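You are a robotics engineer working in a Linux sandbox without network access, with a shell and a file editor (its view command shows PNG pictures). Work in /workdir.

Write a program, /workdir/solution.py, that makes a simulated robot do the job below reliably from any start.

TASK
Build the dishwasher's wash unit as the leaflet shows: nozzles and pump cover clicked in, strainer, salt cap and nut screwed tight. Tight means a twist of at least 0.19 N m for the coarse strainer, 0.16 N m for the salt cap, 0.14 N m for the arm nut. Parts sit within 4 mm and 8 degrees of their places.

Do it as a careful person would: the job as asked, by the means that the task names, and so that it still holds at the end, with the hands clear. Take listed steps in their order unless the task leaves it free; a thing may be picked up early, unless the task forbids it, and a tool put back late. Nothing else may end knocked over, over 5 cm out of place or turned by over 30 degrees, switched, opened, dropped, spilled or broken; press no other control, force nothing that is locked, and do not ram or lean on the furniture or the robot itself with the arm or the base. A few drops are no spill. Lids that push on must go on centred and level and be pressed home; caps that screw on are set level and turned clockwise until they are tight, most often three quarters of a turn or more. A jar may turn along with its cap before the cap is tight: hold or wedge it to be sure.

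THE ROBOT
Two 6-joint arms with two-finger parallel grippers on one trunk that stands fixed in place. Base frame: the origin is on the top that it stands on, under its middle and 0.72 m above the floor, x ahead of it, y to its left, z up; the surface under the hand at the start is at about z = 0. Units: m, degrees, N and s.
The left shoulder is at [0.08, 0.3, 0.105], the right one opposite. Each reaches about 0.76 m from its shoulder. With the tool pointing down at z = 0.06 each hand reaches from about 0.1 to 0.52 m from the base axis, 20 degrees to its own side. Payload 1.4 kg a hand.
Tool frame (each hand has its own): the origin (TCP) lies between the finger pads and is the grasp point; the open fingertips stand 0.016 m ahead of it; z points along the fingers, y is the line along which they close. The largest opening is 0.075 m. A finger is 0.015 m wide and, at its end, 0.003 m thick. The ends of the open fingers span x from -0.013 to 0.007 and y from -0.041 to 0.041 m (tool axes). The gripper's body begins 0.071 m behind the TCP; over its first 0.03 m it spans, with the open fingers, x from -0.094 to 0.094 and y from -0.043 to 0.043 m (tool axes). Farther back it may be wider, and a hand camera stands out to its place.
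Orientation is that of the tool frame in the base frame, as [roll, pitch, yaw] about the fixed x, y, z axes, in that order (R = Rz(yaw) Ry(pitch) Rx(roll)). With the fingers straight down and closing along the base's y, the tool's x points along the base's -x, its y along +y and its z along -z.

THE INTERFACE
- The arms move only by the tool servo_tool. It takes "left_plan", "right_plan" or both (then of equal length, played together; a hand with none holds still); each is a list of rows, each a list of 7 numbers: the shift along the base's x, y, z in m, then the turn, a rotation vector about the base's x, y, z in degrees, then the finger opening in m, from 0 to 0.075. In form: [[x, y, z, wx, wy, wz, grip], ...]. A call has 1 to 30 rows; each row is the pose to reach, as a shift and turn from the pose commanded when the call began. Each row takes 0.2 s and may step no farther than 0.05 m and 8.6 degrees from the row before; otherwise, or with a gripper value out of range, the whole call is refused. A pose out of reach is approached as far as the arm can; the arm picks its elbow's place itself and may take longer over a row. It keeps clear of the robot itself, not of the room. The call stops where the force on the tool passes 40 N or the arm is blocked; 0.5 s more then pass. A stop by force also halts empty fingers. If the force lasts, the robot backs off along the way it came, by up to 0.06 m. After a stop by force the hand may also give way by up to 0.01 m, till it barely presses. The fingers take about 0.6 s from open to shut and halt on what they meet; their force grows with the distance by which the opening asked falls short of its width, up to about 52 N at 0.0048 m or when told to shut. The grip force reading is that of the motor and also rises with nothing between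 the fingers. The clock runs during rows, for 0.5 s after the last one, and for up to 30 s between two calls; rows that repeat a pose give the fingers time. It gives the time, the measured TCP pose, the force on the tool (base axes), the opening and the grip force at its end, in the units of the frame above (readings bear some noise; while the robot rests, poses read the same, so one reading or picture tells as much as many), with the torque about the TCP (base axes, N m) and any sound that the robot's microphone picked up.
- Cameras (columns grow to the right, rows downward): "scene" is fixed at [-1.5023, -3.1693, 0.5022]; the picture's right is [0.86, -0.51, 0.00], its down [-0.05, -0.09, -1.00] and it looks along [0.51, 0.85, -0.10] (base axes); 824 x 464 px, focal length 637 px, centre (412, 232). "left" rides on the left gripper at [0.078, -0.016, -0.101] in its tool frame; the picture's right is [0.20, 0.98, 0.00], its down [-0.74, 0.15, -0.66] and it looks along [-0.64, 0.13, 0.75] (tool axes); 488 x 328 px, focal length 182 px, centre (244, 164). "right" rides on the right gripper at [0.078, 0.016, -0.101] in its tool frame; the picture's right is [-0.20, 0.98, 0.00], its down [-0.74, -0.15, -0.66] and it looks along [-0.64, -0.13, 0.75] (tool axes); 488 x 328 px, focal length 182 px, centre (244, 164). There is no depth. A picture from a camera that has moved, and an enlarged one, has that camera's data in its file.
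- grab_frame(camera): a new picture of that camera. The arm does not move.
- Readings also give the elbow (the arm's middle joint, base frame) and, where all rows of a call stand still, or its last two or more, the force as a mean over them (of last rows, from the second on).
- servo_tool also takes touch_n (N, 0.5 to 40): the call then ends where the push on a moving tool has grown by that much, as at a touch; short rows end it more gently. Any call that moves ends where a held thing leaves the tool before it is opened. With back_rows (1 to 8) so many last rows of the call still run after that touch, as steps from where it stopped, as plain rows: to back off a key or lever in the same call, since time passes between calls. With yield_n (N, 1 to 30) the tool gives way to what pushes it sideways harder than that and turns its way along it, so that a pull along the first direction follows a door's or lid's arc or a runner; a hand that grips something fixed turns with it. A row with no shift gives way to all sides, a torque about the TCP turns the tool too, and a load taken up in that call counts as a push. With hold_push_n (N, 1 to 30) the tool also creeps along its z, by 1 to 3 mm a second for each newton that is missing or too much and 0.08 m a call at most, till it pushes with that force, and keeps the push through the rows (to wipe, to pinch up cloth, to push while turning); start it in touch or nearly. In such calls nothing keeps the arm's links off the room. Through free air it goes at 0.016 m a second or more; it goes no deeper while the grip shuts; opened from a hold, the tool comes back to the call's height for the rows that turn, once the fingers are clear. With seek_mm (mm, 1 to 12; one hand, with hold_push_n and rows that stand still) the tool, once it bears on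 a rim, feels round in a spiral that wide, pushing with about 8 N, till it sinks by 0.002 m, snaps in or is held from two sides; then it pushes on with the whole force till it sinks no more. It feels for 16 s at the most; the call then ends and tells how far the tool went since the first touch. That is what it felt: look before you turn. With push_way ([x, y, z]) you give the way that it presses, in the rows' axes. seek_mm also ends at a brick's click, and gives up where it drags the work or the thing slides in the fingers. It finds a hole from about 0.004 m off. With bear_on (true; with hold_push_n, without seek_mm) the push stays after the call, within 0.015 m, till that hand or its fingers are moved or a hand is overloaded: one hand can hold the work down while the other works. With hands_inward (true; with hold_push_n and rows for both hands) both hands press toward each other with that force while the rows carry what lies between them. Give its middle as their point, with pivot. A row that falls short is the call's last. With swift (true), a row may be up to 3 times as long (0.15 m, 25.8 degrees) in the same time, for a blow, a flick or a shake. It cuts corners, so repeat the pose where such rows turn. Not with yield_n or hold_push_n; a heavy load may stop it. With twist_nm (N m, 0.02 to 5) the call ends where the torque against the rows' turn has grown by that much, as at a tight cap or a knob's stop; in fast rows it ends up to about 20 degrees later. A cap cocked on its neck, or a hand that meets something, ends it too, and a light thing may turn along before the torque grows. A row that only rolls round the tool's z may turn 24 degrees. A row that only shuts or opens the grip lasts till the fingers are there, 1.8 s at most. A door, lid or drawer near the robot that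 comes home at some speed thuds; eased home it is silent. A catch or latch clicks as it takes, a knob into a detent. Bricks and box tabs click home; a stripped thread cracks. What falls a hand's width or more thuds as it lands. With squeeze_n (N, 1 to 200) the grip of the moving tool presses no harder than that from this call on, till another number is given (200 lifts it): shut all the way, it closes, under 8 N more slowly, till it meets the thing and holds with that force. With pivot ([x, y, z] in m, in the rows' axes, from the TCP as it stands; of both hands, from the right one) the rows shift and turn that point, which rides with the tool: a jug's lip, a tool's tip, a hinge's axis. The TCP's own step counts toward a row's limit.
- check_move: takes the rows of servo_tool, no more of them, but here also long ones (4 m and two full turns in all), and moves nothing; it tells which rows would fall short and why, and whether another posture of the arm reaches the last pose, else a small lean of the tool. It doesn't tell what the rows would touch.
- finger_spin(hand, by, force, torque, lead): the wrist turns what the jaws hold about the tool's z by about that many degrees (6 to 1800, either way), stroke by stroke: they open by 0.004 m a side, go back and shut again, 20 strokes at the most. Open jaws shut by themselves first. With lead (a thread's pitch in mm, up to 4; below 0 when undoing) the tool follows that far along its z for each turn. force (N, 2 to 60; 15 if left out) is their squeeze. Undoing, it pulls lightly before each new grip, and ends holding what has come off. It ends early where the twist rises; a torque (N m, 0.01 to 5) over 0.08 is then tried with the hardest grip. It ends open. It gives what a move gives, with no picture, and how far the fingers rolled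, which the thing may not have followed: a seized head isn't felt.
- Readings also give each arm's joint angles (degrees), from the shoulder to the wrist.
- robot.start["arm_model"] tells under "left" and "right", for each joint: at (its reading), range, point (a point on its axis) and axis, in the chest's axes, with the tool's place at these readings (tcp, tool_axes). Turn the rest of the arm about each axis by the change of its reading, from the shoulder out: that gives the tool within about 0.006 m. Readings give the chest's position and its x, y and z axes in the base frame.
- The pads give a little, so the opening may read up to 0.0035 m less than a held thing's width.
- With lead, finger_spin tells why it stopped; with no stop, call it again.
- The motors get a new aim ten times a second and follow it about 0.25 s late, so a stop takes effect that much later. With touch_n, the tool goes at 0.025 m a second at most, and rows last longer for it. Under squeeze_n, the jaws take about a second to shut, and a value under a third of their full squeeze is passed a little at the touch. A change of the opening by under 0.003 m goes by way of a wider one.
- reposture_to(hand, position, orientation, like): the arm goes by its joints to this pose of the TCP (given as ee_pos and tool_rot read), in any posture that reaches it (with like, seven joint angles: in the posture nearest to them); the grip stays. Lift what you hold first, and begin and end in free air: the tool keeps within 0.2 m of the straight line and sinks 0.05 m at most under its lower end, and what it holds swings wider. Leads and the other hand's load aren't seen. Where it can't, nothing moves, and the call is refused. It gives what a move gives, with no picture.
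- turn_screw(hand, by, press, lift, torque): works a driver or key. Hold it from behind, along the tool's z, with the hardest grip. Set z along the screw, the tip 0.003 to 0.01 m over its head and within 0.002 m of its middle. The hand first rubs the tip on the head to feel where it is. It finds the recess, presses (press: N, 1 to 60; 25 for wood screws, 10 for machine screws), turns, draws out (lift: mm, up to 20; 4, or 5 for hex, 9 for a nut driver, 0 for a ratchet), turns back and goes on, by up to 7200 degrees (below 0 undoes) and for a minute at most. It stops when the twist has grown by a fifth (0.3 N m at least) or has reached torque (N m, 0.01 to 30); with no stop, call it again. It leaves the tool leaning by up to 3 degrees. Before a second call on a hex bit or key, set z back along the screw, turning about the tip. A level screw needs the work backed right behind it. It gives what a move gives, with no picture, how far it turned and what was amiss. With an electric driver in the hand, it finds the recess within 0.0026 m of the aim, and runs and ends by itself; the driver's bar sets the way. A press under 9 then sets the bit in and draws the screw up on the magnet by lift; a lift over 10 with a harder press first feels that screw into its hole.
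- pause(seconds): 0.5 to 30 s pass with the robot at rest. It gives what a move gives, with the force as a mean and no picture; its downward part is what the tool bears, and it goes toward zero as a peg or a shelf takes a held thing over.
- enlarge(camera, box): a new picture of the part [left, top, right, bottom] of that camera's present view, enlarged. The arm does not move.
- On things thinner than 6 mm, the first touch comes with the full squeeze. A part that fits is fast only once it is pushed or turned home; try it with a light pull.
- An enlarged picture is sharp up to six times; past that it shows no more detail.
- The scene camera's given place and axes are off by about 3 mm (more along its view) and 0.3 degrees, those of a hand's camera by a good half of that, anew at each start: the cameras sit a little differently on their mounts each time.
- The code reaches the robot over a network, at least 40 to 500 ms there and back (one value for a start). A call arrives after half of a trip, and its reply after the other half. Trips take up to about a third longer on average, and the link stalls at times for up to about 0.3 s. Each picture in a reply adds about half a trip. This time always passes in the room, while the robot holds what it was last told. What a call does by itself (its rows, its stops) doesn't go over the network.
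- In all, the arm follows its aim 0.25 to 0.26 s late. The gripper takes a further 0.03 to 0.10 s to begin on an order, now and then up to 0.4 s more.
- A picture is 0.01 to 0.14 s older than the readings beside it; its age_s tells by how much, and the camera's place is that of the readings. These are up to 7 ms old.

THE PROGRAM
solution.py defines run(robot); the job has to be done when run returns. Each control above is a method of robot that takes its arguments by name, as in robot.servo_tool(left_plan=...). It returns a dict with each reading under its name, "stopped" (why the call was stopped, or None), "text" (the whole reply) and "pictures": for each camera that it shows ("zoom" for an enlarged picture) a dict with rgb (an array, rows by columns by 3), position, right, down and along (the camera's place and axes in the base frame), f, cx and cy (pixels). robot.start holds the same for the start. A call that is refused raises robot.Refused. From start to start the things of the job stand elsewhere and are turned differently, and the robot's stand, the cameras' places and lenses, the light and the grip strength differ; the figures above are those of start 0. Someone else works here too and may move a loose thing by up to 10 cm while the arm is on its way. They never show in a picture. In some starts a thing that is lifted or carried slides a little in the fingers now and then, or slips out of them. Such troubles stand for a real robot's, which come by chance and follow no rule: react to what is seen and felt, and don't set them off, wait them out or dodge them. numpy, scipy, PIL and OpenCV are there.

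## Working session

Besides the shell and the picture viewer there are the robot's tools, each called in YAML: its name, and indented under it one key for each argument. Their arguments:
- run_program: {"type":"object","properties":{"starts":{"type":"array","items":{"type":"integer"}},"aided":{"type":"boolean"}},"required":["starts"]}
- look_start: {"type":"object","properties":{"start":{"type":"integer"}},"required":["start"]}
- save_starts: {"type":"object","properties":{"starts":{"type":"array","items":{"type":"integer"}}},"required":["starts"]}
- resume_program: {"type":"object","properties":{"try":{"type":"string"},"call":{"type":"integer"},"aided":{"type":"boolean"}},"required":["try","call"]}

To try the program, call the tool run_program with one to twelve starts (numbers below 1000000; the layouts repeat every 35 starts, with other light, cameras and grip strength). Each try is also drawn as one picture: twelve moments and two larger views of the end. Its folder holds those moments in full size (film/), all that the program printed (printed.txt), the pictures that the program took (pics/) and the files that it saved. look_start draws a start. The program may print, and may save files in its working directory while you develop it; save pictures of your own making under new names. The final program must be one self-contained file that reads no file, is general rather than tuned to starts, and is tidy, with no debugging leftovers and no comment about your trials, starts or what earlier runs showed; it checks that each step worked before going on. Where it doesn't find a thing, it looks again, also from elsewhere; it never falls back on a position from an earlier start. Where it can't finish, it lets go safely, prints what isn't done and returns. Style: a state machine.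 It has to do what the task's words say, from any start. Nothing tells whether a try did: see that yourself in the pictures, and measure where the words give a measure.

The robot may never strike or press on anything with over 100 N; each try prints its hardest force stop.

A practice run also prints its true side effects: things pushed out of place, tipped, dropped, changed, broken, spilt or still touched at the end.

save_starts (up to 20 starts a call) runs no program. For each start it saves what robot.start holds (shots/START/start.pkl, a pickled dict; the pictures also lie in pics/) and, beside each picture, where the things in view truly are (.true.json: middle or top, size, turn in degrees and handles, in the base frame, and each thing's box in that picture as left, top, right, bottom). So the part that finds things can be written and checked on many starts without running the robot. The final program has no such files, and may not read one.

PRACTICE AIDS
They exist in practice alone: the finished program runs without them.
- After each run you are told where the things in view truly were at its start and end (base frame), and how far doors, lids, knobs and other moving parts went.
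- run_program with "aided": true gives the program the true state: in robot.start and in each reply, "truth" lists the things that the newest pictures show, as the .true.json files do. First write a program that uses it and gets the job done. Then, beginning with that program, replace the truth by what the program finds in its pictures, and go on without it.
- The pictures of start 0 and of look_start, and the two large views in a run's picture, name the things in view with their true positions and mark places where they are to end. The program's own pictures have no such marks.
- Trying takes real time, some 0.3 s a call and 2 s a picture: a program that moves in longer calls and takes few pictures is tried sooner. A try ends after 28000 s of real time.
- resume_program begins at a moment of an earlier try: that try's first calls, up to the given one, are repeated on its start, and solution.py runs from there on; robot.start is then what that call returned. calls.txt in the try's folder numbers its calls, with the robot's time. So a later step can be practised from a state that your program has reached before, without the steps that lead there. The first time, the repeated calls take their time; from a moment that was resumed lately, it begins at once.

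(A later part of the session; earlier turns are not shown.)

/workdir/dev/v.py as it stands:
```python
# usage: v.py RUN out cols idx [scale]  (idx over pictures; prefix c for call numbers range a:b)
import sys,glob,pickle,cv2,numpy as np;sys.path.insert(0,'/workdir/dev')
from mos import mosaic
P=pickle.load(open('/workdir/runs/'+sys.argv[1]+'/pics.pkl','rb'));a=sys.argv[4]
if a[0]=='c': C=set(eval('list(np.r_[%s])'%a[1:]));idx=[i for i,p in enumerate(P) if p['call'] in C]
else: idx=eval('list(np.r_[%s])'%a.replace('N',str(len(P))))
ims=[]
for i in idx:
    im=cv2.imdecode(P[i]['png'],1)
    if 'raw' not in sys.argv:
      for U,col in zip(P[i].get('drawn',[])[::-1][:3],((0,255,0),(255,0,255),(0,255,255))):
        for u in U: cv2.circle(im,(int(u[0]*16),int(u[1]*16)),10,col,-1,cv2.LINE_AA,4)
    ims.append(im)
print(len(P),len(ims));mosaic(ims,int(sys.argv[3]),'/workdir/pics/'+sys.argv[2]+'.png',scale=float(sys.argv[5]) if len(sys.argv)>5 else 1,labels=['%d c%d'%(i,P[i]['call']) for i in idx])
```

run_program:
  starts: [164,165,168,169,170,171,173,174,175,176,178,180]

```text
start 164: the program ran to its end; ended at 980 s after 799 calls; force stops 0; side effects: none; picture: runs/049_start164/film.png
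truly, at the start (base frame, m): sump plate middle [0.222, -0.109, 0.062], turned 86.0 degrees; mesh sleeve middle [0.124, 0.129, 0.02], turned 166.0 degrees; arm pillar middle [0.451, 0.04, 0.014], turned -91.0 degrees; bearing ring middle [0.383, -0.405, 0.02], turned -89.0 degrees; wash arm middle [0.442, -0.145, 0.019], turned -81.0 degrees; thrust washer middle [0.385, -0.495, 0.018], turned -89.0 degrees; pump cover middle [0.379, 0.308, 0.022], turned -76.0 degrees; coarse strainer middle [0.566, 0.202, 0.03], turned 8.0 degrees; salt cap middle [0.453, 0.216, 0.019], turned 132.0 degrees; arm nut middle [0.229, -0.499, 0.015], turned -31.0 degrees; spray nozzle middle [0.35, -0.359, 0.019], turned -99.0 degrees; spray nozzle middle [0.531, -0.352, 0.011], turned -51.0 degrees; spray nozzle middle [0.295, -0.317, 0.011], turned -135.0 degrees; spray nozzle middle [0.358, -0.25, 0.011], turned 106.0 degrees; spray nozzle middle [0.476, -0.509, 0.019], turned 6.0 degrees; spray nozzle middle [0.316, -0.572, 0.011], turned -70.0 degrees
truly, at the end (base frame, m): sump plate middle [0.219, -0.107, 0.062], turned 83.0 degrees; check valve middle [0.179, -0.027, 0.039], turned 58.0 degrees; mesh sleeve middle [0.249, -0.192, 0.042], turned 135.0 degrees; arm pillar middle [0.219, -0.107, 0.053], turned -52.0 degrees; wash arm middle [0.219, -0.107, 0.099], turned -98.0 degrees; pump cover middle [0.162, -0.175, 0.039], turned 104.0 degrees; coarse strainer middle [0.249, -0.193, 0.054], turned 91.0 degrees; salt cap middle [0.268, -0.03, 0.033], turned -157.0 degrees; arm nut middle [0.219, -0.107, 0.121], turned 161.0 degrees; drive nozzle middle [0.195, -0.267, 0.109], turned -140.0 degrees; spray nozzle middle [0.201, -0.229, 0.109], turned -61.0 degrees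; nozzle board middle [0.364, -0.45, 0.01], turned -89.0 degrees; sump board middle [0.384, 0.186, 0.012], turned -90.0 degrees; tall hoop middle [0.3, -0.69, 0.064], turned -90.0 degrees; low hoop middle [0.3, -0.724, 0.048], turned -90.0 degrees; low hoop middle [0.3, -0.758, 0.048], turned -90.0 degrees
The wash unit is built.
built 19 calls 799 cpu 85 real 15:10 2671
75|100 TROUBLE the mesh sleeve is not where it was 0.00
627|799 BACK OFF spray nozzle 1 119.87 0.20
639|814 BACK OFF spray nozzle 2 118.82 -0.50
742|918 BACK OFF drive nozzle 1 118.01 -1.10

start 165: the program ran to its end; ended at 1221 s after 887 calls; force stops 0; side effects: none; picture: runs/049_start165/film.png
truly, at the start (base frame, m): sump plate middle [0.226, 0.06, 0.062], turned 167.0 degrees; check valve middle [0.451, 0.283, 0.023], turned -73.0 degrees; mesh sleeve middle [0.3, 0.589, 0.02], turned -97.0 degrees; arm pillar middle [0.422, 0.334, 0.039], turned 144.0 degrees; bearing ring middle [0.4, -0.19, 0.02], turned -90.0 degrees; wash arm middle [0.457, 0.065, 0.019], turned -88.0 degrees; thrust washer middle [0.4, -0.28, 0.018], turned -90.0 degrees; pump cover middle [0.274, 0.356, 0.025], turned 118.0 degrees; coarse strainer middle [0.419, 0.531, 0.03], turned -47.0 degrees; salt cap middle [0.49, 0.361, 0.019], turned 83.0 degrees; arm nut middle [0.443, -0.339, 0.016], turned -97.0 degrees; spray nozzle middle [0.382, -0.122, 0.007], turned 7.0 degrees; drive nozzle middle [0.303, -0.349, 0.011], turned -137.0 degrees; spray nozzle middle [0.47, -0.187, 0.019], turned -108.0 degrees; nozzle board middle [0.38, -0.235, 0.01], turned -90.0 degrees; sump board middle [0.38, 0.385, 0.012], turned -90.0 degrees
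truly, at the end (base frame, m): sump plate middle [0.226, 0.063, 0.062], turned 163.0 degrees; arm pillar middle [0.226, 0.064, 0.053], turned 81.0 degrees; wash arm middle [0.226, 0.064, 0.099], turned -16.0 degrees; pump cover middle [0.284, -0.004, 0.039], turned 59.0 degrees; coarse strainer middle [0.316, 0.078, 0.054], turned 16.0 degrees; salt cap middle [0.159, 0.126, 0.033], turned -104.0 degrees; arm nut middle [0.226, 0.063, 0.121], turned 8.0 degrees; spray nozzle middle [0.308, 0.039, 0.11], turned 139.0 degrees; spray nozzle middle [0.345, 0.028, 0.109], turned 118.0 degrees; drive nozzle middle [0.381, 0.018, 0.109], turned -110.0 degrees; spray nozzle middle [0.272, 0.05, 0.11], turned -137.0 degrees; tall hoop middle [0.3, -0.49, 0.064], turned -90.0 degrees; low hoop middle [0.3, -0.524, 0.048], turned -90.0 degrees; low hoop middle [0.3, -0.558, 0.048], turned -90.0 degrees; tall hoop middle [0.3, -0.592, 0.064], turned -90.0 degrees; sump board middle [0.38, 0.385, 0.012], turned -90.0 degrees
The wash unit is built.
built 19 calls 887 cpu 129 real 15:10 3215
533|748 BACK OFF spray nozzle 1 118.20 -0.50
673|910 BACK OFF spray nozzle 1 120.25 -0.10
694|939 TROUBLE the spray nozzle is not where it was 0.00
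785|1092 BACK OFF spray nozzle 1 116.36 -0.80

start 168: the program ran to its end; ended at 1073 s after 890 calls; force stops 0; side effects: none; picture: runs/049_start168/film.png
truly, at the start (base frame, m): sump plate middle [0.328, -0.014, 0.062], turned -93.0 degrees; check valve middle [0.383, 0.36, 0.023], turned -26.0 degrees; pump impeller middle [0.551, 0.339, 0.014], turned 165.0 degrees; mesh sleeve middle [0.284, 0.48, 0.02], turned -164.0 degrees; arm pillar middle [0.395, 0.261, 0.039], turned -37.0 degrees; bearing ring middle [0.4, -0.29, 0.02], turned -90.0 degrees; wash arm middle [0.508, -0.018, 0.019], turned -87.0 degrees; thrust washer middle [0.4, -0.38, 0.018], turned -90.0 degrees; pump cover middle [0.163, 0.12, 0.017], turned -105.0 degrees; coarse strainer middle [0.52, 0.435, 0.03], turned 90.0 degrees; salt cap middle [0.481, 0.266, 0.019], turned -118.0 degrees; arm nut middle [0.356, -0.23, 0.016], turned 13.0 degrees; spray nozzle middle [0.472, -0.268, 0.019], turned 129.0 degrees; spray nozzle middle [0.513, -0.364, 0.011], turned 12.0 degrees; spray nozzle middle [0.321, -0.491, 0.011], turned -37.0 degrees; spray nozzle middle [0.533, -0.233, 0.011], turned 166.0 degrees
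truly, at the end (base frame, m): sump plate middle [0.325, -0.016, 0.062], turned -97.0 degrees; check valve middle [0.365, -0.095, 0.039], turned -59.0 degrees; mesh sleeve middle [0.295, 0.07, 0.042], turned 136.0 degrees; arm pillar middle [0.325, -0.016, 0.053], turned -83.0 degrees; bearing ring middle [0.326, -0.016, 0.088], turned -102.0 degrees; wash arm middle [0.326, -0.016, 0.099], turned -97.0 degrees; thrust washer middle [0.326, -0.016, 0.108], turned -3.0 degrees; pump cover middle [0.382, 0.053, 0.039], turned -105.0 degrees; coarse strainer middle [0.295, 0.07, 0.054], turned 176.0 degrees; salt cap middle [0.276, -0.093, 0.033], turned -150.0 degrees; arm nut middle [0.325, -0.016, 0.121], turned 55.0 degrees; spray nozzle middle [0.337, 0.069, 0.109], turned 97.0 degrees; drive nozzle middle [0.304, -0.177, 0.109], turned -50.0 degrees; spray nozzle middle [0.342, 0.107, 0.109], turned 4.0 degrees; drive nozzle middle [0.347, 0.145, 0.109], turned 124.0 degrees; tall hoop middle [0.3, -0.59, 0.064], turned -90.0 degrees
The wash unit is built.
built 19 calls 890 cpu 70 real 15:10 2865
96|122 BACK OFF mesh sleeve 1 45.02 -0.90
295|380 BACK OFF pump cover 1 43.59 -0.30
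836|1008 BACK OFF drive nozzle 1 120.11 -0.10
860|1037 BACK OFF drive nozzle 2 118.55 -0.80

start 169: the program ran to its end; ended at 1369 s after 990 calls; force stops 0; side effects: none; picture: runs/049_start169/film.png
truly, at the start (base frame, m): sump plate middle [0.34, -0.13, 0.062], turned -90.0 degrees; pump impeller middle [0.062, 0.161, 0.014], turned -162.0 degrees; mesh sleeve middle [0.158, 0.151, 0.02], turned 61.0 degrees; arm pillar middle [0.583, 0.114, 0.031], turned 42.0 degrees; bearing ring middle [0.312, -0.421, 0.02], turned -95.0 degrees; wash arm middle [0.495, -0.13, 0.019], turned -90.0 degrees; thrust washer middle [0.305, -0.511, 0.018], turned -95.0 degrees; pump cover middle [0.481, 0.163, 0.025], turned 153.0 degrees; coarse strainer middle [0.395, 0.156, 0.038], turned 80.0 degrees; salt cap middle [0.339, 0.251, 0.019], turned -70.0 degrees; arm nut middle [0.362, -0.441, 0.019], turned 155.0 degrees; spray nozzle middle [0.439, -0.308, 0.011], turned 22.0 degrees; spray nozzle middle [0.369, -0.291, 0.011], turned -6.0 degrees; drive nozzle middle [0.387, -0.526, 0.019], turned -83.0 degrees; spray nozzle middle [0.449, -0.186, 0.011], turned -78.0 degrees; sump board middle [0.39, 0.18, 0.012], turned -85.0 degrees
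truly, at the end (base frame, m): sump plate middle [0.338, -0.132, 0.062], turned -95.0 degrees; mesh sleeve middle [0.305, -0.047, 0.042], turned 10.0 degrees; arm pillar middle [0.338, -0.132, 0.053], turned -36.0 degrees; wash arm middle [0.338, -0.132, 0.099], turned -95.0 degrees; thrust washer middle [0.338, -0.132, 0.108], turned 124.0 degrees; pump cover middle [0.393, -0.062, 0.039], turned 104.0 degrees; coarse strainer middle [0.306, -0.047, 0.054], turned -169.0 degrees; salt cap middle [0.291, -0.21, 0.033], turned -47.0 degrees; arm nut middle [0.338, -0.132, 0.121], turned -91.0 degrees; spray nozzle middle [0.331, -0.218, 0.11], turned 2.0 degrees; spray nozzle middle [0.328, -0.256, 0.109], turned 180.0 degrees; spray nozzle middle [0.342, -0.084, 0.109], turned -145.0 degrees; drive nozzle middle [0.351, 0.029, 0.109], turned 3.0 degrees; spray nozzle middle [0.348, -0.009, 0.11], turned 86.0 degrees; spray nozzle middle [0.345, -0.046, 0.109], turned -110.0 degrees; nozzle board middle [0.291, -0.464, 0.01], turned -99.0 degrees
The wash unit is built.
built 19 calls 990 cpu 115 real 15:10 3484
99|145 BACK OFF mesh sleeve 1 44.71 -0.30
311|432 BACK OFF pump cover 1 41.99 -0.70
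348|474 BACK OFF arm pillar 1 133.38 -1.80
358|487 BACK OFF arm pillar 2 132.68 -0.90
368|500 BACK OFF arm pillar 3 132.17 -0.80
380|517 BACK OFF arm pillar 4 135.82 -0.10
389|529 BACK OFF arm pillar 5 136.55 -0.50
398|541 BACK OFF arm pillar 6 134.59 -1.50

start 170: the program ran to its end; ended at 1059 s after 895 calls; force stops 0; side effects: none; picture: runs/049_start170/film.png
truly, at the start (base frame, m): sump plate middle [0.293, -0.106, 0.062], turned 76.0 degrees; mesh sleeve middle [0.545, 0.348, 0.02], turned 175.0 degrees; arm pillar middle [0.3, 0.083, 0.039], turned -145.0 degrees; bearing ring middle [0.4, -0.39, 0.02], turned -90.0 degrees; wash arm middle [0.475, -0.143, 0.019], turned -92.0 degrees; thrust washer middle [0.4, -0.48, 0.018], turned -90.0 degrees; pump cover middle [0.375, 0.106, 0.025], turned 71.0 degrees; coarse strainer middle [0.122, 0.11, 0.03], turned 135.0 degrees; salt cap middle [0.353, 0.212, 0.019], turned 161.0 degrees; arm nut middle [0.415, -0.593, 0.011], turned 178.0 degrees; spray nozzle middle [0.528, -0.48, 0.011], turned -137.0 degrees; drive nozzle middle [0.386, -0.289, 0.011], turned -51.0 degrees; spray nozzle middle [0.445, -0.381, 0.019], turned -159.0 degrees; sump board middle [0.38, 0.185, 0.012], turned -90.0 degrees; nozzle board middle [0.38, -0.435, 0.01], turned -90.0 degrees; arm rest middle [0.475, -0.143, 0.006], turned -92.0 degrees
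truly, at the end (base frame, m): sump plate middle [0.292, -0.106, 0.062], turned 74.0 degrees; mesh sleeve middle [0.309, -0.196, 0.042], turned 67.0 degrees; arm pillar middle [0.292, -0.106, 0.053], turned -165.0 degrees; bearing ring middle [0.291, -0.106, 0.088], turned 11.0 degrees; wash arm middle [0.292, -0.106, 0.099], turned -106.0 degrees; thrust washer middle [0.292, -0.106, 0.108], turned 59.0 degrees; pump cover middle [0.225, -0.165, 0.039], turned 35.0 degrees; coarse strainer middle [0.308, -0.195, 0.054], turned -163.0 degrees; salt cap middle [0.352, -0.038, 0.033], turned -141.0 degrees; arm nut middle [0.292, -0.106, 0.121], turned -29.0 degrees; spray nozzle middle [0.258, -0.225, 0.109], turned 172.0 degrees; spray nozzle middle [0.315, -0.023, 0.11], turned -70.0 degrees; spray nozzle middle [0.325, 0.013, 0.109], turned -16.0 degrees; spray nozzle middle [0.268, -0.189, 0.11], turned -111.0 degrees; drive nozzle middle [0.336, 0.05, 0.109], turned -137.0 degrees; nozzle board middle [0.379, -0.435, 0.01], turned -90.0 degrees
The wash unit is built.
built 19 calls 895 cpu 83 real 15:11 3105
75|96 TROUBLE the mesh sleeve is not where it was 0.10
649|812 BACK OFF spray nozzle 1 118.57 0.20
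699|871 BACK OFF spray nozzle 1 120.96 -0.40
744|916 BACK OFF drive nozzle 1 118.25 -0.40
792|957 BACK OFF drive nozzle 1 121.45 -0.30
815|979 BACK OFF drive nozzle 2 120.60 -0.40
835|1000 BACK OFF drive nozzle 3 121.29 -2.50
861|1026 BACK OFF drive nozzle 4 121.80 -0.70

start 171: the program ran to its end; ended at 1009 s after 794 calls; force stops 0; side effects: none; picture: runs/049_start171/film.png
truly, at the start (base frame, m): sump plate middle [0.269, -0.114, 0.062], turned 85.0 degrees; pump impeller middle [0.416, 0.031, 0.014], turned 175.0 degrees; mesh sleeve middle [0.532, 0.257, 0.028], turned 85.0 degrees; arm pillar middle [0.377, 0.235, 0.039], turned -156.0 degrees; wash arm middle [0.482, -0.155, 0.019], turned -89.0 degrees; thrust washer middle [0.391, -0.511, 0.018], turned -94.0 degrees; pump cover middle [0.448, 0.325, 0.023], turned -31.0 degrees; coarse strainer middle [0.124, 0.153, 0.03], turned -114.0 degrees; salt cap middle [0.509, 0.159, 0.019], turned 165.0 degrees; arm nut middle [0.614, -0.455, 0.011], turned -172.0 degrees; spray nozzle middle [0.348, -0.552, 0.019], turned 110.0 degrees; spray nozzle middle [0.332, -0.482, 0.023], turned -73.0 degrees; spray nozzle middle [0.217, -0.348, 0.011], turned 160.0 degrees; spray nozzle middle [0.313, -0.31, 0.007], turned 3.0 degrees; spray nozzle middle [0.256, -0.301, 0.011], turned 49.0 degrees; spray nozzle middle [0.241, -0.468, 0.011], turned -176.0 degrees
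truly, at the end (base frame, m): sump plate middle [0.268, -0.111, 0.062], turned 81.0 degrees; check valve middle [0.231, -0.029, 0.039], turned 62.0 degrees; mesh sleeve middle [0.294, -0.198, 0.042], turned 6.0 degrees; arm pillar middle [0.268, -0.111, 0.053], turned -162.0 degrees; wash arm middle [0.268, -0.11, 0.099], turned -99.0 degrees; pump cover middle [0.209, -0.177, 0.039], turned -147.0 degrees; coarse strainer middle [0.295, -0.198, 0.054], turned 12.0 degrees; salt cap middle [0.32, -0.036, 0.033], turned -153.0 degrees; arm nut middle [0.268, -0.111, 0.121], turned -32.0 degrees; spray nozzle middle [0.26, -0.158, 0.109], turned 98.0 degrees; spray nozzle middle [0.254, -0.195, 0.109], turned 6.0 degrees; spray nozzle middle [0.248, -0.233, 0.109], turned -136.0 degrees; drive nozzle middle [0.293, 0.05, 0.109], turned -90.0 degrees; spray nozzle middle [0.281, -0.026, 0.109], turned 32.0 degrees; spray nozzle middle [0.288, 0.012, 0.109], turned 73.0 degrees; drive nozzle middle [0.242, -0.27, 0.109], turned -157.0 degrees
The wash unit is built.
built 19 calls 794 cpu 101 real 15:11 2481
104|144 BACK OFF mesh sleeve 1 50.16 -1.30
111|154 BACK OFF mesh sleeve 2 53.79 0.10
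241|318 TROUBLE the coarse strainer is not where it was 0.00

start 173: the program ran to its end; ended at 1172 s after 814 calls; force stops 0; side effects: none; picture: runs/049_start173/film.png
truly, at the start (base frame, m): sump plate middle [0.351, -0.149, 0.062], turned -91.0 degrees; mesh sleeve middle [0.099, 0.113, 0.02], turned 27.0 degrees; arm pillar middle [0.097, -0.033, 0.031], turned -75.0 degrees; wash arm middle [0.512, -0.134, 0.019], turned -90.0 degrees; thrust washer middle [0.4, -0.48, 0.018], turned -90.0 degrees; pump cover middle [0.464, 0.094, 0.022], turned 158.0 degrees; coarse strainer middle [0.345, 0.313, 0.035], turned -104.0 degrees; salt cap middle [0.533, 0.216, 0.017], turned -82.0 degrees; spray nozzle middle [0.434, -0.543, 0.011], turned 86.0 degrees; spray nozzle middle [0.401, -0.342, 0.019], turned 47.0 degrees; drive nozzle middle [0.214, -0.431, 0.011], turned 131.0 degrees; spray nozzle middle [0.326, -0.569, 0.011], turned -49.0 degrees; drive nozzle middle [0.289, -0.326, 0.011], turned -22.0 degrees; sump board middle [0.401, 0.203, 0.012], turned -79.0 degrees; tall hoop middle [0.3, -0.69, 0.064], turned -90.0 degrees; low hoop middle [0.3, -0.724, 0.048], turned -90.0 degrees
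truly, at the end (base frame, m): sump plate middle [0.346, -0.151, 0.062], turned -96.0 degrees; check valve middle [0.386, -0.23, 0.039], turned -89.0 degrees; mesh sleeve middle [0.314, -0.065, 0.042], turned -64.0 degrees; arm pillar middle [0.346, -0.151, 0.053], turned -133.0 degrees; bearing ring middle [0.346, -0.151, 0.088], turned 2.0 degrees; wash arm middle [0.346, -0.151, 0.099], turned -96.0 degrees; thrust washer middle [0.346, -0.151, 0.108], turned 115.0 degrees; pump cover middle [0.401, -0.081, 0.039], turned 150.0 degrees; coarse strainer middle [0.315, -0.065, 0.054], turned -82.0 degrees; salt cap middle [0.298, -0.228, 0.033], turned -133.0 degrees; arm nut middle [0.346, -0.151, 0.121], turned 4.0 degrees; spray nozzle middle [0.337, -0.236, 0.109], turned -80.0 degrees; spray nozzle middle [0.35, -0.103, 0.109], turned 81.0 degrees; drive nozzle middle [0.33, -0.312, 0.109], turned -175.0 degrees; spray nozzle middle [0.358, -0.027, 0.109], turned -42.0 degrees; drive nozzle middle [0.362, 0.011, 0.109], turned 7.0 degrees
The wash unit is built.
built 19 calls 814 cpu 76 real 15:10 3006
184|267 BACK OFF salt cap 1 47.18 -0.80
668|991 BACK OFF spray nozzle 1 117.73 -1.30
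689|1017 BACK OFF spray nozzle 2 119.36 1.90

start 174: the program ran to its end; ended at 1002 s after 831 calls; force stops 0; side effects: none; picture: runs/049_start174/film.png
truly, at the start (base frame, m): sump plate middle [0.207, -0.087, 0.062], turned -8.0 degrees; pump impeller middle [0.55, 0.265, 0.02], turned -161.0 degrees; bearing ring middle [0.4, -0.29, 0.02], turned -90.0 degrees; wash arm middle [0.482, -0.035, 0.019], turned -83.0 degrees; thrust washer middle [0.4, -0.38, 0.018], turned -90.0 degrees; pump cover middle [0.449, 0.387, 0.025], turned 12.0 degrees; coarse strainer middle [0.533, 0.372, 0.038], turned 16.0 degrees; salt cap middle [0.142, 0.121, 0.011], turned 59.0 degrees; arm nut middle [0.58, -0.315, 0.011], turned -151.0 degrees; spray nozzle middle [0.561, -0.276, 0.007], turned 45.0 degrees; spray nozzle middle [0.362, -0.48, 0.011], turned -90.0 degrees; spray nozzle middle [0.389, -0.208, 0.011], turned 155.0 degrees; spray nozzle middle [0.438, -0.437, 0.011], turned -139.0 degrees; spray nozzle middle [0.485, -0.337, 0.019], turned -26.0 degrees; spray nozzle middle [0.293, -0.493, 0.011], turned 152.0 degrees; drive nozzle middle [0.291, -0.448, 0.011], turned -160.0 degrees
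truly, at the end (base frame, m): sump plate middle [0.207, -0.092, 0.062], turned -12.0 degrees; check valve middle [0.29, -0.06, 0.039], turned -84.0 degrees; mesh sleeve middle [0.119, -0.114, 0.042], turned 13.0 degrees; bearing ring middle [0.208, -0.091, 0.088], turned -109.0 degrees; wash arm middle [0.207, -0.091, 0.099], turned 170.0 degrees; thrust washer middle [0.207, -0.091, 0.108], turned -3.0 degrees; pump cover middle [0.144, -0.029, 0.039], turned -103.0 degrees; coarse strainer middle [0.119, -0.114, 0.054], turned 74.0 degrees; salt cap middle [0.28, -0.147, 0.033], turned 152.0 degrees; spray nozzle middle [0.255, -0.1, 0.11], turned -89.0 degrees; spray nozzle middle [0.329, -0.113, 0.11], turned 169.0 degrees; drive nozzle middle [0.367, -0.12, 0.109], turned -91.0 degrees; spray nozzle middle [0.085, -0.07, 0.109], turned -88.0 degrees; spray nozzle middle [0.292, -0.107, 0.11], turned 21.0 degrees; drive nozzle middle [0.048, -0.063, 0.109], turned -101.0 degrees; tall hoop middle [0.3, -0.59, 0.064], turned -90.0 degrees
The wash unit is built.
built 19 calls 831 cpu 84 real 15:10 2624
427|524 TROUBLE the arm nut is not where it was 0.00
438|539 TROUBLE GRIP the fingers met something on their way down
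656|822 BACK OFF spray nozzle 1 118.41 -1.00
700|865 BACK OFF spray nozzle 1 118.56 -1.90
721|889 TROUBLE GRIP the fingers met something on their way down
801|973 BACK OFF drive nozzle 1 118.01 0.00

start 175: the program ran to its end; ended at 1313 s after 938 calls; force stops 0; side effects: none; picture: runs/049_start175/film.png
truly, at the start (base frame, m): sump plate middle [0.338, 0.007, 0.062], turned -87.0 degrees; pump impeller middle [0.402, 0.412, 0.019], turned -127.0 degrees; mesh sleeve middle [0.572, 0.288, 0.02], turned 169.0 degrees; arm pillar middle [0.369, 0.237, 0.039], turned 144.0 degrees; bearing ring middle [0.383, -0.307, 0.02], turned -91.0 degrees; wash arm middle [0.501, -0.012, 0.019], turned -85.0 degrees; thrust washer middle [0.382, -0.397, 0.018], turned -91.0 degrees; pump cover middle [0.343, 0.328, 0.025], turned 146.0 degrees; coarse strainer middle [0.162, 0.306, 0.03], turned -2.0 degrees; salt cap middle [0.476, 0.361, 0.019], turned 24.0 degrees; arm nut middle [0.524, -0.405, 0.011], turned 95.0 degrees; spray nozzle middle [0.362, -0.25, 0.011], turned 36.0 degrees; spray nozzle middle [0.356, -0.197, 0.011], turned 151.0 degrees; drive nozzle middle [0.42, -0.27, 0.019], turned -5.0 degrees; drive nozzle middle [0.57, -0.325, 0.011], turned 67.0 degrees; sump board middle [0.391, 0.3, 0.012], turned -90.0 degrees
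truly, at the end (base frame, m): sump plate middle [0.336, 0.006, 0.062], turned -91.0 degrees; check valve middle [0.382, -0.069, 0.039], turned -58.0 degrees; mesh sleeve middle [0.297, 0.089, 0.042], turned 55.0 degrees; arm pillar middle [0.336, 0.006, 0.053], turned 107.0 degrees; wash arm middle [0.336, 0.006, 0.099], turned -90.0 degrees; thrust washer middle [0.336, 0.006, 0.108], turned 120.0 degrees; pump cover middle [0.385, 0.081, 0.039], turned 124.0 degrees; coarse strainer middle [0.297, 0.089, 0.054], turned 122.0 degrees; salt cap middle [0.294, -0.075, 0.033], turned 29.0 degrees; arm nut middle [0.336, 0.006, 0.121], turned -165.0 degrees; spray nozzle middle [0.336, 0.054, 0.109], turned 102.0 degrees; spray nozzle middle [0.336, 0.13, 0.109], turned 151.0 degrees; spray nozzle middle [0.335, -0.08, 0.11], turned 149.0 degrees; drive nozzle middle [0.337, 0.169, 0.109], turned -30.0 degrees; spray nozzle middle [0.335, -0.118, 0.11], turned 64.0 degrees; spray nozzle middle [0.336, 0.092, 0.109], turned 99.0 degrees
The wash unit is built.
built 19 calls 938 cpu 80 real 15:10 3840
544|802 BACK OFF spray nozzle 1 117.51 0.40
595|860 BACK OFF spray nozzle 1 118.41 -0.20
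662|947 BACK OFF spray nozzle 1 119.88 -1.30
781|1118 BACK OFF drive nozzle 1 119.22 -0.80
803|1143 BACK OFF drive nozzle 2 119.70 -0.30
824|1167 BACK OFF drive nozzle 3 119.06 -0.60
847|1195 BACK OFF drive nozzle 4 119.84 0.40
902|1264 BACK OFF drive nozzle 1 117.50 0.50

start 176: the program ran to its end; ended at 1169 s after 853 calls; force stops 0; side effects: none; picture: runs/049_start176/film.png
truly, at the start (base frame, m): sump plate middle [0.248, -0.18, 0.062], turned 92.0 degrees; check valve middle [0.361, 0.254, 0.023], turned 83.0 degrees; pump impeller middle [0.326, 0.197, 0.022], turned 45.0 degrees; mesh sleeve middle [0.471, 0.263, 0.028], turned 95.0 degrees; arm pillar middle [0.209, 0.099, 0.024], turned -84.0 degrees; bearing ring middle [0.4, -0.39, 0.02], turned -90.0 degrees; wash arm middle [0.455, -0.12, 0.019], turned -85.0 degrees; thrust washer middle [0.4, -0.48, 0.018], turned -90.0 degrees; pump cover middle [0.419, 0.363, 0.017], turned 97.0 degrees; coarse strainer middle [0.582, 0.2, 0.03], turned 74.0 degrees; salt cap middle [0.157, 0.109, 0.011], turned 68.0 degrees; arm nut middle [0.315, -0.589, 0.011], turned -147.0 degrees; spray nozzle middle [0.371, -0.44, 0.015], turned 89.0 degrees; drive nozzle middle [0.483, -0.468, 0.019], turned -148.0 degrees; spray nozzle middle [0.382, -0.26, 0.011], turned 88.0 degrees; spray nozzle middle [0.451, -0.458, 0.019], turned -175.0 degrees
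truly, at the end (base frame, m): sump plate middle [0.247, -0.179, 0.062], turned 91.0 degrees; check valve middle [0.198, -0.105, 0.039], turned 31.0 degrees; mesh sleeve middle [0.288, -0.261, 0.042], turned 62.0 degrees; arm pillar middle [0.248, -0.179, 0.053], turned 38.0 degrees; wash arm middle [0.248, -0.179, 0.099], turned -90.0 degrees; thrust washer middle [0.248, -0.179, 0.108], turned 72.0 degrees; pump cover middle [0.2, -0.255, 0.039], turned -34.0 degrees; coarse strainer middle [0.288, -0.261, 0.054], turned 128.0 degrees; salt cap middle [0.286, -0.097, 0.033], turned -152.0 degrees; arm nut middle [0.247, -0.179, 0.121], turned 32.0 degrees; spray nozzle middle [0.248, -0.303, 0.11], turned -94.0 degrees; spray nozzle middle [0.247, -0.131, 0.109], turned 161.0 degrees; drive nozzle middle [0.247, -0.017, 0.11], turned -76.0 degrees; spray nozzle middle [0.248, -0.265, 0.109], turned 141.0 degrees; spray nozzle middle [0.247, -0.093, 0.11], turned -101.0 degrees; spray nozzle middle [0.247, -0.055, 0.109], turned -162.0 degrees
The wash unit is built.
built 19 calls 853 cpu 108 real 15:11 2974
528|774 BACK OFF spray nozzle 1 117.94 0.30
669|931 BACK OFF spray nozzle 1 119.09 -2.10
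808|1117 BACK OFF drive nozzle 1 118.68 0.00
820|1130 BACK OFF drive nozzle 2 118.18 0.40

start 178: the program ran to its end; ended at 1229 s after 903 calls; force stops 0; side effects: none; picture: runs/049_start178/film.png
truly, at the start (base frame, m): sump plate middle [0.34, 0.17, 0.062], turned -90.0 degrees; arm pillar middle [0.198, 0.604, 0.031], turned 160.0 degrees; bearing ring middle [0.4, -0.09, 0.02], turned -90.0 degrees; wash arm middle [0.482, 0.164, 0.019], turned -94.0 degrees; thrust washer middle [0.4, -0.18, 0.018], turned -90.0 degrees; coarse strainer middle [0.338, 0.585, 0.038], turned -73.0 degrees; salt cap middle [0.321, 0.372, 0.017], turned -107.0 degrees; spray nozzle middle [0.31, -0.286, 0.008], turned 19.0 degrees; spray nozzle middle [0.36, -0.254, 0.007], turned -85.0 degrees; spray nozzle middle [0.452, -0.067, 0.019], turned 76.0 degrees; drive nozzle middle [0.497, -0.087, 0.019], turned -34.0 degrees; tall hoop middle [0.3, -0.39, 0.064], turned -90.0 degrees; cutlery holder middle [0.43, -0.435, 0.051], turned 0.0 degrees; low hoop middle [0.3, -0.424, 0.048], turned -90.0 degrees; arm rest middle [0.482, 0.164, 0.006], turned -94.0 degrees; low hoop middle [0.3, -0.458, 0.048], turned -90.0 degrees
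truly, at the end (base frame, m): sump plate middle [0.34, 0.169, 0.062], turned -91.0 degrees; check valve middle [0.387, 0.093, 0.039], turned 2.0 degrees; mesh sleeve middle [0.302, 0.252, 0.042], turned -159.0 degrees; arm pillar middle [0.341, 0.169, 0.053], turned 24.0 degrees; wash arm middle [0.34, 0.169, 0.099], turned -90.0 degrees; pump cover middle [0.39, 0.243, 0.039], turned -94.0 degrees; coarse strainer middle [0.302, 0.252, 0.054], turned 17.0 degrees; salt cap middle [0.298, 0.088, 0.033], turned 162.0 degrees; arm nut middle [0.34, 0.169, 0.121], turned 60.0 degrees; spray nozzle middle [0.341, 0.293, 0.109], turned -87.0 degrees; spray nozzle middle [0.34, 0.121, 0.109], turned -55.0 degrees; drive nozzle middle [0.339, 0.007, 0.109], turned 30.0 degrees; spray nozzle middle [0.34, 0.083, 0.109], turned 45.0 degrees; spray nozzle middle [0.339, 0.045, 0.109], turned 156.0 degrees; drive nozzle middle [0.341, 0.331, 0.109], turned -14.0 degrees; tall hoop middle [0.3, -0.39, 0.064], turned -90.0 degrees
The wash unit is built.
built 19 calls 903 cpu 132 real 15:11 3118
179|230 BACK OFF salt cap 1 46.50 -0.30
188|241 BACK OFF salt cap 2 47.56 -0.30
401|520 TROUBLE the thrust washer is not where it was 0.33
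525|726 TROUBLE the spray nozzle is not where it was 0.00
582|789 BACK OFF spray nozzle 1 118.11 -0.90
872|1195 BACK OFF drive nozzle 1 116.90 0.30

start 180: the program ran to its end; ended at 1065 s after 872 calls; force stops 0; side effects: none; picture: runs/049_start180/film.png
truly, at the start (base frame, m): sump plate middle [0.292, -0.129, 0.062], turned 89.0 degrees; pump impeller middle [0.385, 0.258, 0.022], turned -98.0 degrees; mesh sleeve middle [0.492, 0.331, 0.02], turned -111.0 degrees; arm pillar middle [0.083, 0.083, 0.031], turned 91.0 degrees; bearing ring middle [0.4, -0.39, 0.02], turned -90.0 degrees; wash arm middle [0.504, -0.123, 0.019], turned -88.0 degrees; thrust washer middle [0.4, -0.48, 0.018], turned -90.0 degrees; pump cover middle [0.324, 0.391, 0.017], turned 65.0 degrees; salt cap middle [0.553, 0.16, 0.011], turned -115.0 degrees; arm nut middle [0.198, -0.609, 0.011], turned 19.0 degrees; spray nozzle middle [0.514, -0.458, 0.011], turned 51.0 degrees; spray nozzle middle [0.457, -0.367, 0.019], turned 175.0 degrees; spray nozzle middle [0.365, -0.297, 0.011], turned 137.0 degrees; spray nozzle middle [0.387, -0.567, 0.011], turned -66.0 degrees; drive nozzle middle [0.531, -0.506, 0.011], turned -40.0 degrees; sump board middle [0.38, 0.185, 0.012], turned -90.0 degrees
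truly, at the end (base frame, m): sump plate middle [0.286, -0.125, 0.062], turned 85.0 degrees; mesh sleeve middle [0.319, -0.21, 0.042], turned 138.0 degrees; arm pillar middle [0.286, -0.125, 0.053], turned 16.0 degrees; bearing ring middle [0.286, -0.125, 0.088], turned 32.0 degrees; wash arm middle [0.286, -0.125, 0.099], turned -95.0 degrees; thrust washer middle [0.286, -0.125, 0.108], turned 122.0 degrees; pump cover middle [0.232, -0.195, 0.039], turned 17.0 degrees; coarse strainer middle [0.319, -0.21, 0.054], turned 127.0 degrees; salt cap middle [0.333, -0.047, 0.033], turned -98.0 degrees; arm nut middle [0.286, -0.125, 0.121], turned -143.0 degrees; spray nozzle middle [0.294, -0.039, 0.109], turned 117.0 degrees; spray nozzle middle [0.279, -0.211, 0.109], turned -152.0 degrees; drive nozzle middle [0.272, -0.286, 0.11], turned -46.0 degrees; spray nozzle middle [0.275, -0.248, 0.109], turned 118.0 degrees; spray nozzle middle [0.297, -0.001, 0.109], turned -123.0 degrees; drive nozzle middle [0.3, 0.037, 0.109], turned -10.0 degrees
The wash unit is built.
built 19 calls 872 cpu 81 real 15:10 3208
91|114 BACK OFF mesh sleeve 1 43.06 -0.10
135|159 TROUBLE the check valve is not where it was 0.00
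680|859 BACK OFF spray nozzle 1 120.29 -0.30
724|905 BACK OFF drive nozzle 1 118.20 0.00
773|954 BACK OFF drive nozzle 1 119.02 -0.90
795|983 BACK OFF drive nozzle 2 118.93 -0.20
817|1006 BACK OFF drive nozzle 3 118.31 -0.20
841|1031 BACK OFF drive nozzle 4 119.73 -0.80
```

```bash
cd /workdir; grep -E "TROUBLE|BACK OFF" runs/049_start169/printed.txt | head -30; W=150 dev/lg 049_start169 328 450 'settle|^$' | cut -c1-150 | head -120
```

```text
99|145 BACK OFF mesh sleeve 1 44.71 -0.30
311|432 BACK OFF pump cover 1 41.99 -0.70
348|474 BACK OFF arm pillar 1 133.38 -1.80
358|487 BACK OFF arm pillar 2 132.68 -0.90
368|500 BACK OFF arm pillar 3 132.17 -0.80
380|517 BACK OFF arm pillar 4 135.82 -0.10
389|529 BACK OFF arm pillar 5 136.55 -0.50
398|541 BACK OFF arm pillar 6 134.59 -1.50
329|450 recheck 0.75 [ 2.7  2.2 -0.7] tilt 0 
329|450 == GRIP
332|453 close [0.1 0.1 0.8] F 0.90
333|454 shut 26.80 37.50
335|456 held 0.72 0.81 [ 2.4  0.5  1.4 -0.6  7.6  0. ]
335|456 == CARRY
336|456 carry cost 1.2 heading 45.00 15.00
337|460 == LINE_UP
340|461 plate 0.88 [ 1.   1.4  0.1  0.  -0.2  0.1]
340|461 seat 0.88 [ 1.1 -0.4 -0.3] yaw 0.0
341|461 held 0.82 0.81 [ 0.3 -0.   0.2  0.  -0.1 -0. ]
341|461 sight [ 63.9 -60.6 -47.4]
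341|461 == INSERT
345|466 near [-0.   0.5] 126.18 F -1.60
346|467   strain left [-3.6  2.8 -7.2] 1.58 F [ 0.8 -1.7  3.1]
346|467 lower 117 [ 4.2 -4.7] 126.55 F 3.10 
347|472   strain left [ -6.4   7.8 -15.7] 3.46 F [ 0.2 -0.4  2.5]
347|472 lower 117 [ 3.9 -6.3] 125.73 F 2.50 wiggled
348|474 BACK OFF arm pillar 1 133.38 -1.80
348|474 == LINE_UP
350|474 plate 0.88 [ 0.7  0.6 -0.5 -0.1 -0.2  0.1]
350|474 seat 0.86 [ 0.8 -0.5 -0.5] yaw 0.0
351|474 held 0.83 0.83 [-0.4 -0.1  0.1  0.1  0.1 -0. ]
351|474 sight [ 63.6 -61.2 -46.9]
351|474 == INSERT
355|479 near [-0.  -0.3] 126.17 F 0.30
356|480   strain left [-3.2  4.2 -8.2] 1.57 F [-0.2 -0.8  2.6]
356|480 lower 117 [ 1.9 -3.1] 126.25 F 2.60 
357|485   strain left [ -5.8   7.9 -17. ] 3.65 F [0.1 0.5 2.3]
357|485 lower 117 [ 3.6 -5.2] 126.17 F 2.30 wiggled
358|487 BACK OFF arm pillar 2 132.68 -0.90
358|487 == LINE_UP
360|487 plate 0.89 [ 0.3  0.6 -0.4 -0.1 -0.1  0.1]
360|487 seat 0.89 [ 0.8 -0.2 -0.5] yaw 0.0
361|487 held 0.83 0.81 [ 0.5  0.   0.  -0.1 -0.1  0. ]
361|487 sight [ 63.5 -62.3 -45.6]
361|487 == INSERT
365|492 near [0.  0.2] 125.62 F -1.00
366|493   strain left [-3.4  4.7 -9.8] 2.13 F [-0.3 -0.6  2.5]
366|493 lower 117 [ 1.7 -3.4] 126.12 F 2.50 
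367|498   strain left [ -6.1   8.8 -18.4] 3.86 F [ 0.9 -0.3  3.3]
367|498 lower 117 [ 3.4 -5.5] 125.92 F 3.30 wiggled
368|500 BACK OFF arm pillar 3 132.17 -0.80
368|500 == CARRY
369|500 carry cost 1.6 heading 352.50 7.50
370|504 == LINE_UP
372|504 plate 0.86 [-0.1  0.1 -0.5 -0.  -0.   0.1]
372|504 seat 0.86 [ 0.1  0.  -0.4] yaw 0.0
373|504 held 0.79 0.79 [ 0.1 -0.2  0.   0.3  0.1 -0. ]
373|504 sight [-10.4 -87.6 -47.1]
373|504 == INSERT
377|508 near [ 0.2 -1.1] 125.92 F 0.10
378|510   strain left [-3.5  2.7 -8. ] 1.54 F [ 0.2 -0.3  1.9]
378|510 lower 117 [ 1.5 -0.1] 125.53 F 1.90 
379|515   strain left [ -3.2   3.2 -16. ] 2.69 F [1.2 0.8 5. ]
379|515 lower 117 [-0.1 -1.4] 125.19 F 5.00 wiggled
380|517 BACK OFF arm pillar 4 135.82 -0.10
380|517 == LINE_UP
382|517 plate 0.85 [ 0.8 -0.8 -0.7 -0.   0.  -0. ]
382|517 seat 0.85 [-0.6 -0.6 -0.7] yaw 0.0
383|517 held 0.67 0.80 [-0.1 -0.   0.1 -0.  -0.  -0. ]
383|517 sight [-10.6 -87.6 -47. ]
383|517 == INSERT
386|520 near [ 0.6 -0.5] 125.98 F 1.10
387|522   strain left [-3.6  2.7 -8.7] 1.89 F [ 0.7 -0.1  2.2]
387|522 lower 117 [ 0.3 -1. ] 125.82 F 2.20 
388|527   strain left [ -3.2   3.5 -17.2] 2.97 F [1.5 1.2 3.6]
388|527 lower 117 [ 0.  -1.7] 125.59 F 3.60 wiggled
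389|529 BACK OFF arm pillar 5 136.55 -0.50
389|529 == LINE_UP
391|529 plate 0.86 [ 1.1 -0.8 -0.6 -0.   0.  -0.1]
391|529 seat 0.86 [-0.7 -0.9 -0.6] yaw 0.0
392|529 held 0.82 0.82 [ 0.  -0.1  0.1  0.  -0.  -0. ]
392|529 sight [-12.5 -87.  -47.7]
392|529 == INSERT
395|533 near [ 0.1 -0.4] 126.19 F -0.60
396|534   strain left [-4.   1.2 -8.1] 1.62 F [1.2 0.2 2.6]
396|534 lower 117 [ 0.4 -2.8] 126.08 F 2.60 
397|539   strain left [ -4.    3.4 -16.8] 2.96 F [ 0.4 -0.2  5.3]
397|539 lower 117 [ 0.1 -3.6] 125.93 F 5.30 wiggled
398|541 BACK OFF arm pillar 6 134.59 -1.50
398|541 == CARRY
399|541 carry cost 2.3 heading 82.50 15.00
400|546 == LINE_UP
403|546 plate 0.87 [-0.5  0.8  0.  -0.  -0.  -0.1]
403|546 seat 0.86 [ 0.9  0.4 -0.1] yaw 0.0
404|546 held 0.81 0.80 [-0.   0.2 -0.1 -0.3 -0.1  0. ]
404|546 sight [ 88.7  -9.6 -45.1]
404|546 == INSERT
407|550 near [0.6 0.6] 126.89 F -0.90
408|551 lower 117 [ 2.3 -2.1] 125.71 F 2.10 
409|556   strain left [ -6.2   4.  -14.2] 2.72 F [-0.1 -0.9  3.2]
409|556 lower 117 [ 3.1 -3.1] 125.48 F 3.20 wiggled
410|558 BACK OFF arm pillar 7 134.12 -0.10
410|558 == LINE_UP
412|558 plate 0.84 [ 0.1  0.1 -0.3 -0.1  0.  -0.2]
412|558 seat 0.83 [ 0.5 -0.2 -0.4] yaw 0.0
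413|558 held 0.67 0.68 [-1.   0.   0.  -0.2 -0.1  0. ]
413|558 sight [ 87.4  -9.3 -47.6]
413|558 == INSERT
414|560 near [0.1 0. ] 126.34 F 2.10
415|562 lower 117 [ 1.1 -0.5] 125.71 F 2.40 
416|566   strain left [ -4.2   1.9 -15.3] 2.48 F [ 0.4 -2.4  4.3]
416|566 lower 117 [ 3.8 -1.7] 126.06 F 4.30 wiggled
417|568 BACK OFF arm pillar 8 135.04 -2.30
417|568 == SET_DOWN
420|573 held 0.63 0.63 [ 0.2 -0.3 -0.2  0.7  0.4 -0. ]
425|579 set down [ 1.4 -1.1  3.6] F 1.20
428|582 == NEXT
428|582 == PLAN
428|582 plan arm pillar left cost 3.0 lean 45 hole 0 rest None at [590.3 105.2  34.6]
428|582 == APPROACH
431|586 recheck 0.73 [ 2.9 -5.2 -3.2] tilt 0 
431|586 == GRIP
436|591 close [ 0.5 -0.5  0.8] F 0.10
437|593 shut 26.90 41.40
439|594 held 0.71 0.84 [1.5 0.3 1.2 0.  3.1 0. ]
439|594 == CARRY
440|594 carry cost 2.3 heading 82.50 15.00
441|598 == LINE_UP
```

```bash
cd /workdir && export OMP_NUM_THREADS=1; W=150 dev/lg 049_start169 441 462 'settle|^$' | cut -c1-150 | head -40; python dev/v.py 049_start169 a 3 c335,340,341,439,444,445 0.9
```

```text
441|598 == LINE_UP
444|599 plate 0.86 [-0.   0.5  0.1  0.  -0.  -0. ]
444|599 seat 0.86 [0.4 0.1 0.1] yaw 0.0
445|599 held 0.97 0.98 [ 2.9  0.3 -1.5 -0.2  0.5  0. ]
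445|599 sight [ 87.5  -9.7 -47.5]
445|599 == INSERT
448|603 near [-0.1  0.2] 124.93 F -1.50
449|604 lower 117 [0.1 0.5] 114.39 F 0.60 
450|606 lower 92.85 [ 0.6 -0. ] 101.91 F 2.90 
451|611   strain left [ -1.4  -0.1 -13.5] 1.50 F [ 0.2 -0.5  3.1]
451|611 lower 92.85 [1.3 0.2] 100.89 F 3.10 wiggled
452|614 BACK OFF arm pillar 1 134.65 -1.00
452|614 == LINE_UP
454|614 plate 0.80 [ 0.5 -0.3 -0.4 -0.   0.1 -0.2]
454|614 seat 0.80 [-0.2 -0.6 -0.4] yaw 0.0
455|614 held 0.95 0.71 [-0.2  0.1  0.1 -0.1  0.1  0. ]
455|614 sight [ 87.6 -10.5 -47.1]
455|614 == INSERT
459|618 near [-0.3 -0.7] 125.73 F 1.00
460|620 lower 117 [1.1 0.6] 115.71 F -0.70 
461|622   strain left [-2.   0.9 -8.2] 0.97 F [ 0.6 -0.2  3.7]
461|622 lower 92.85 [1.6 0.7] 102.82 F 3.70 
462|627   strain left [ -3.5  -0.7 -17.3] 2.15 F [ 1.2 -0.3  1.6]
462|627 lower 92.85 [2.4 0.6] 102.29 F 1.60 wiggled
273 6
```

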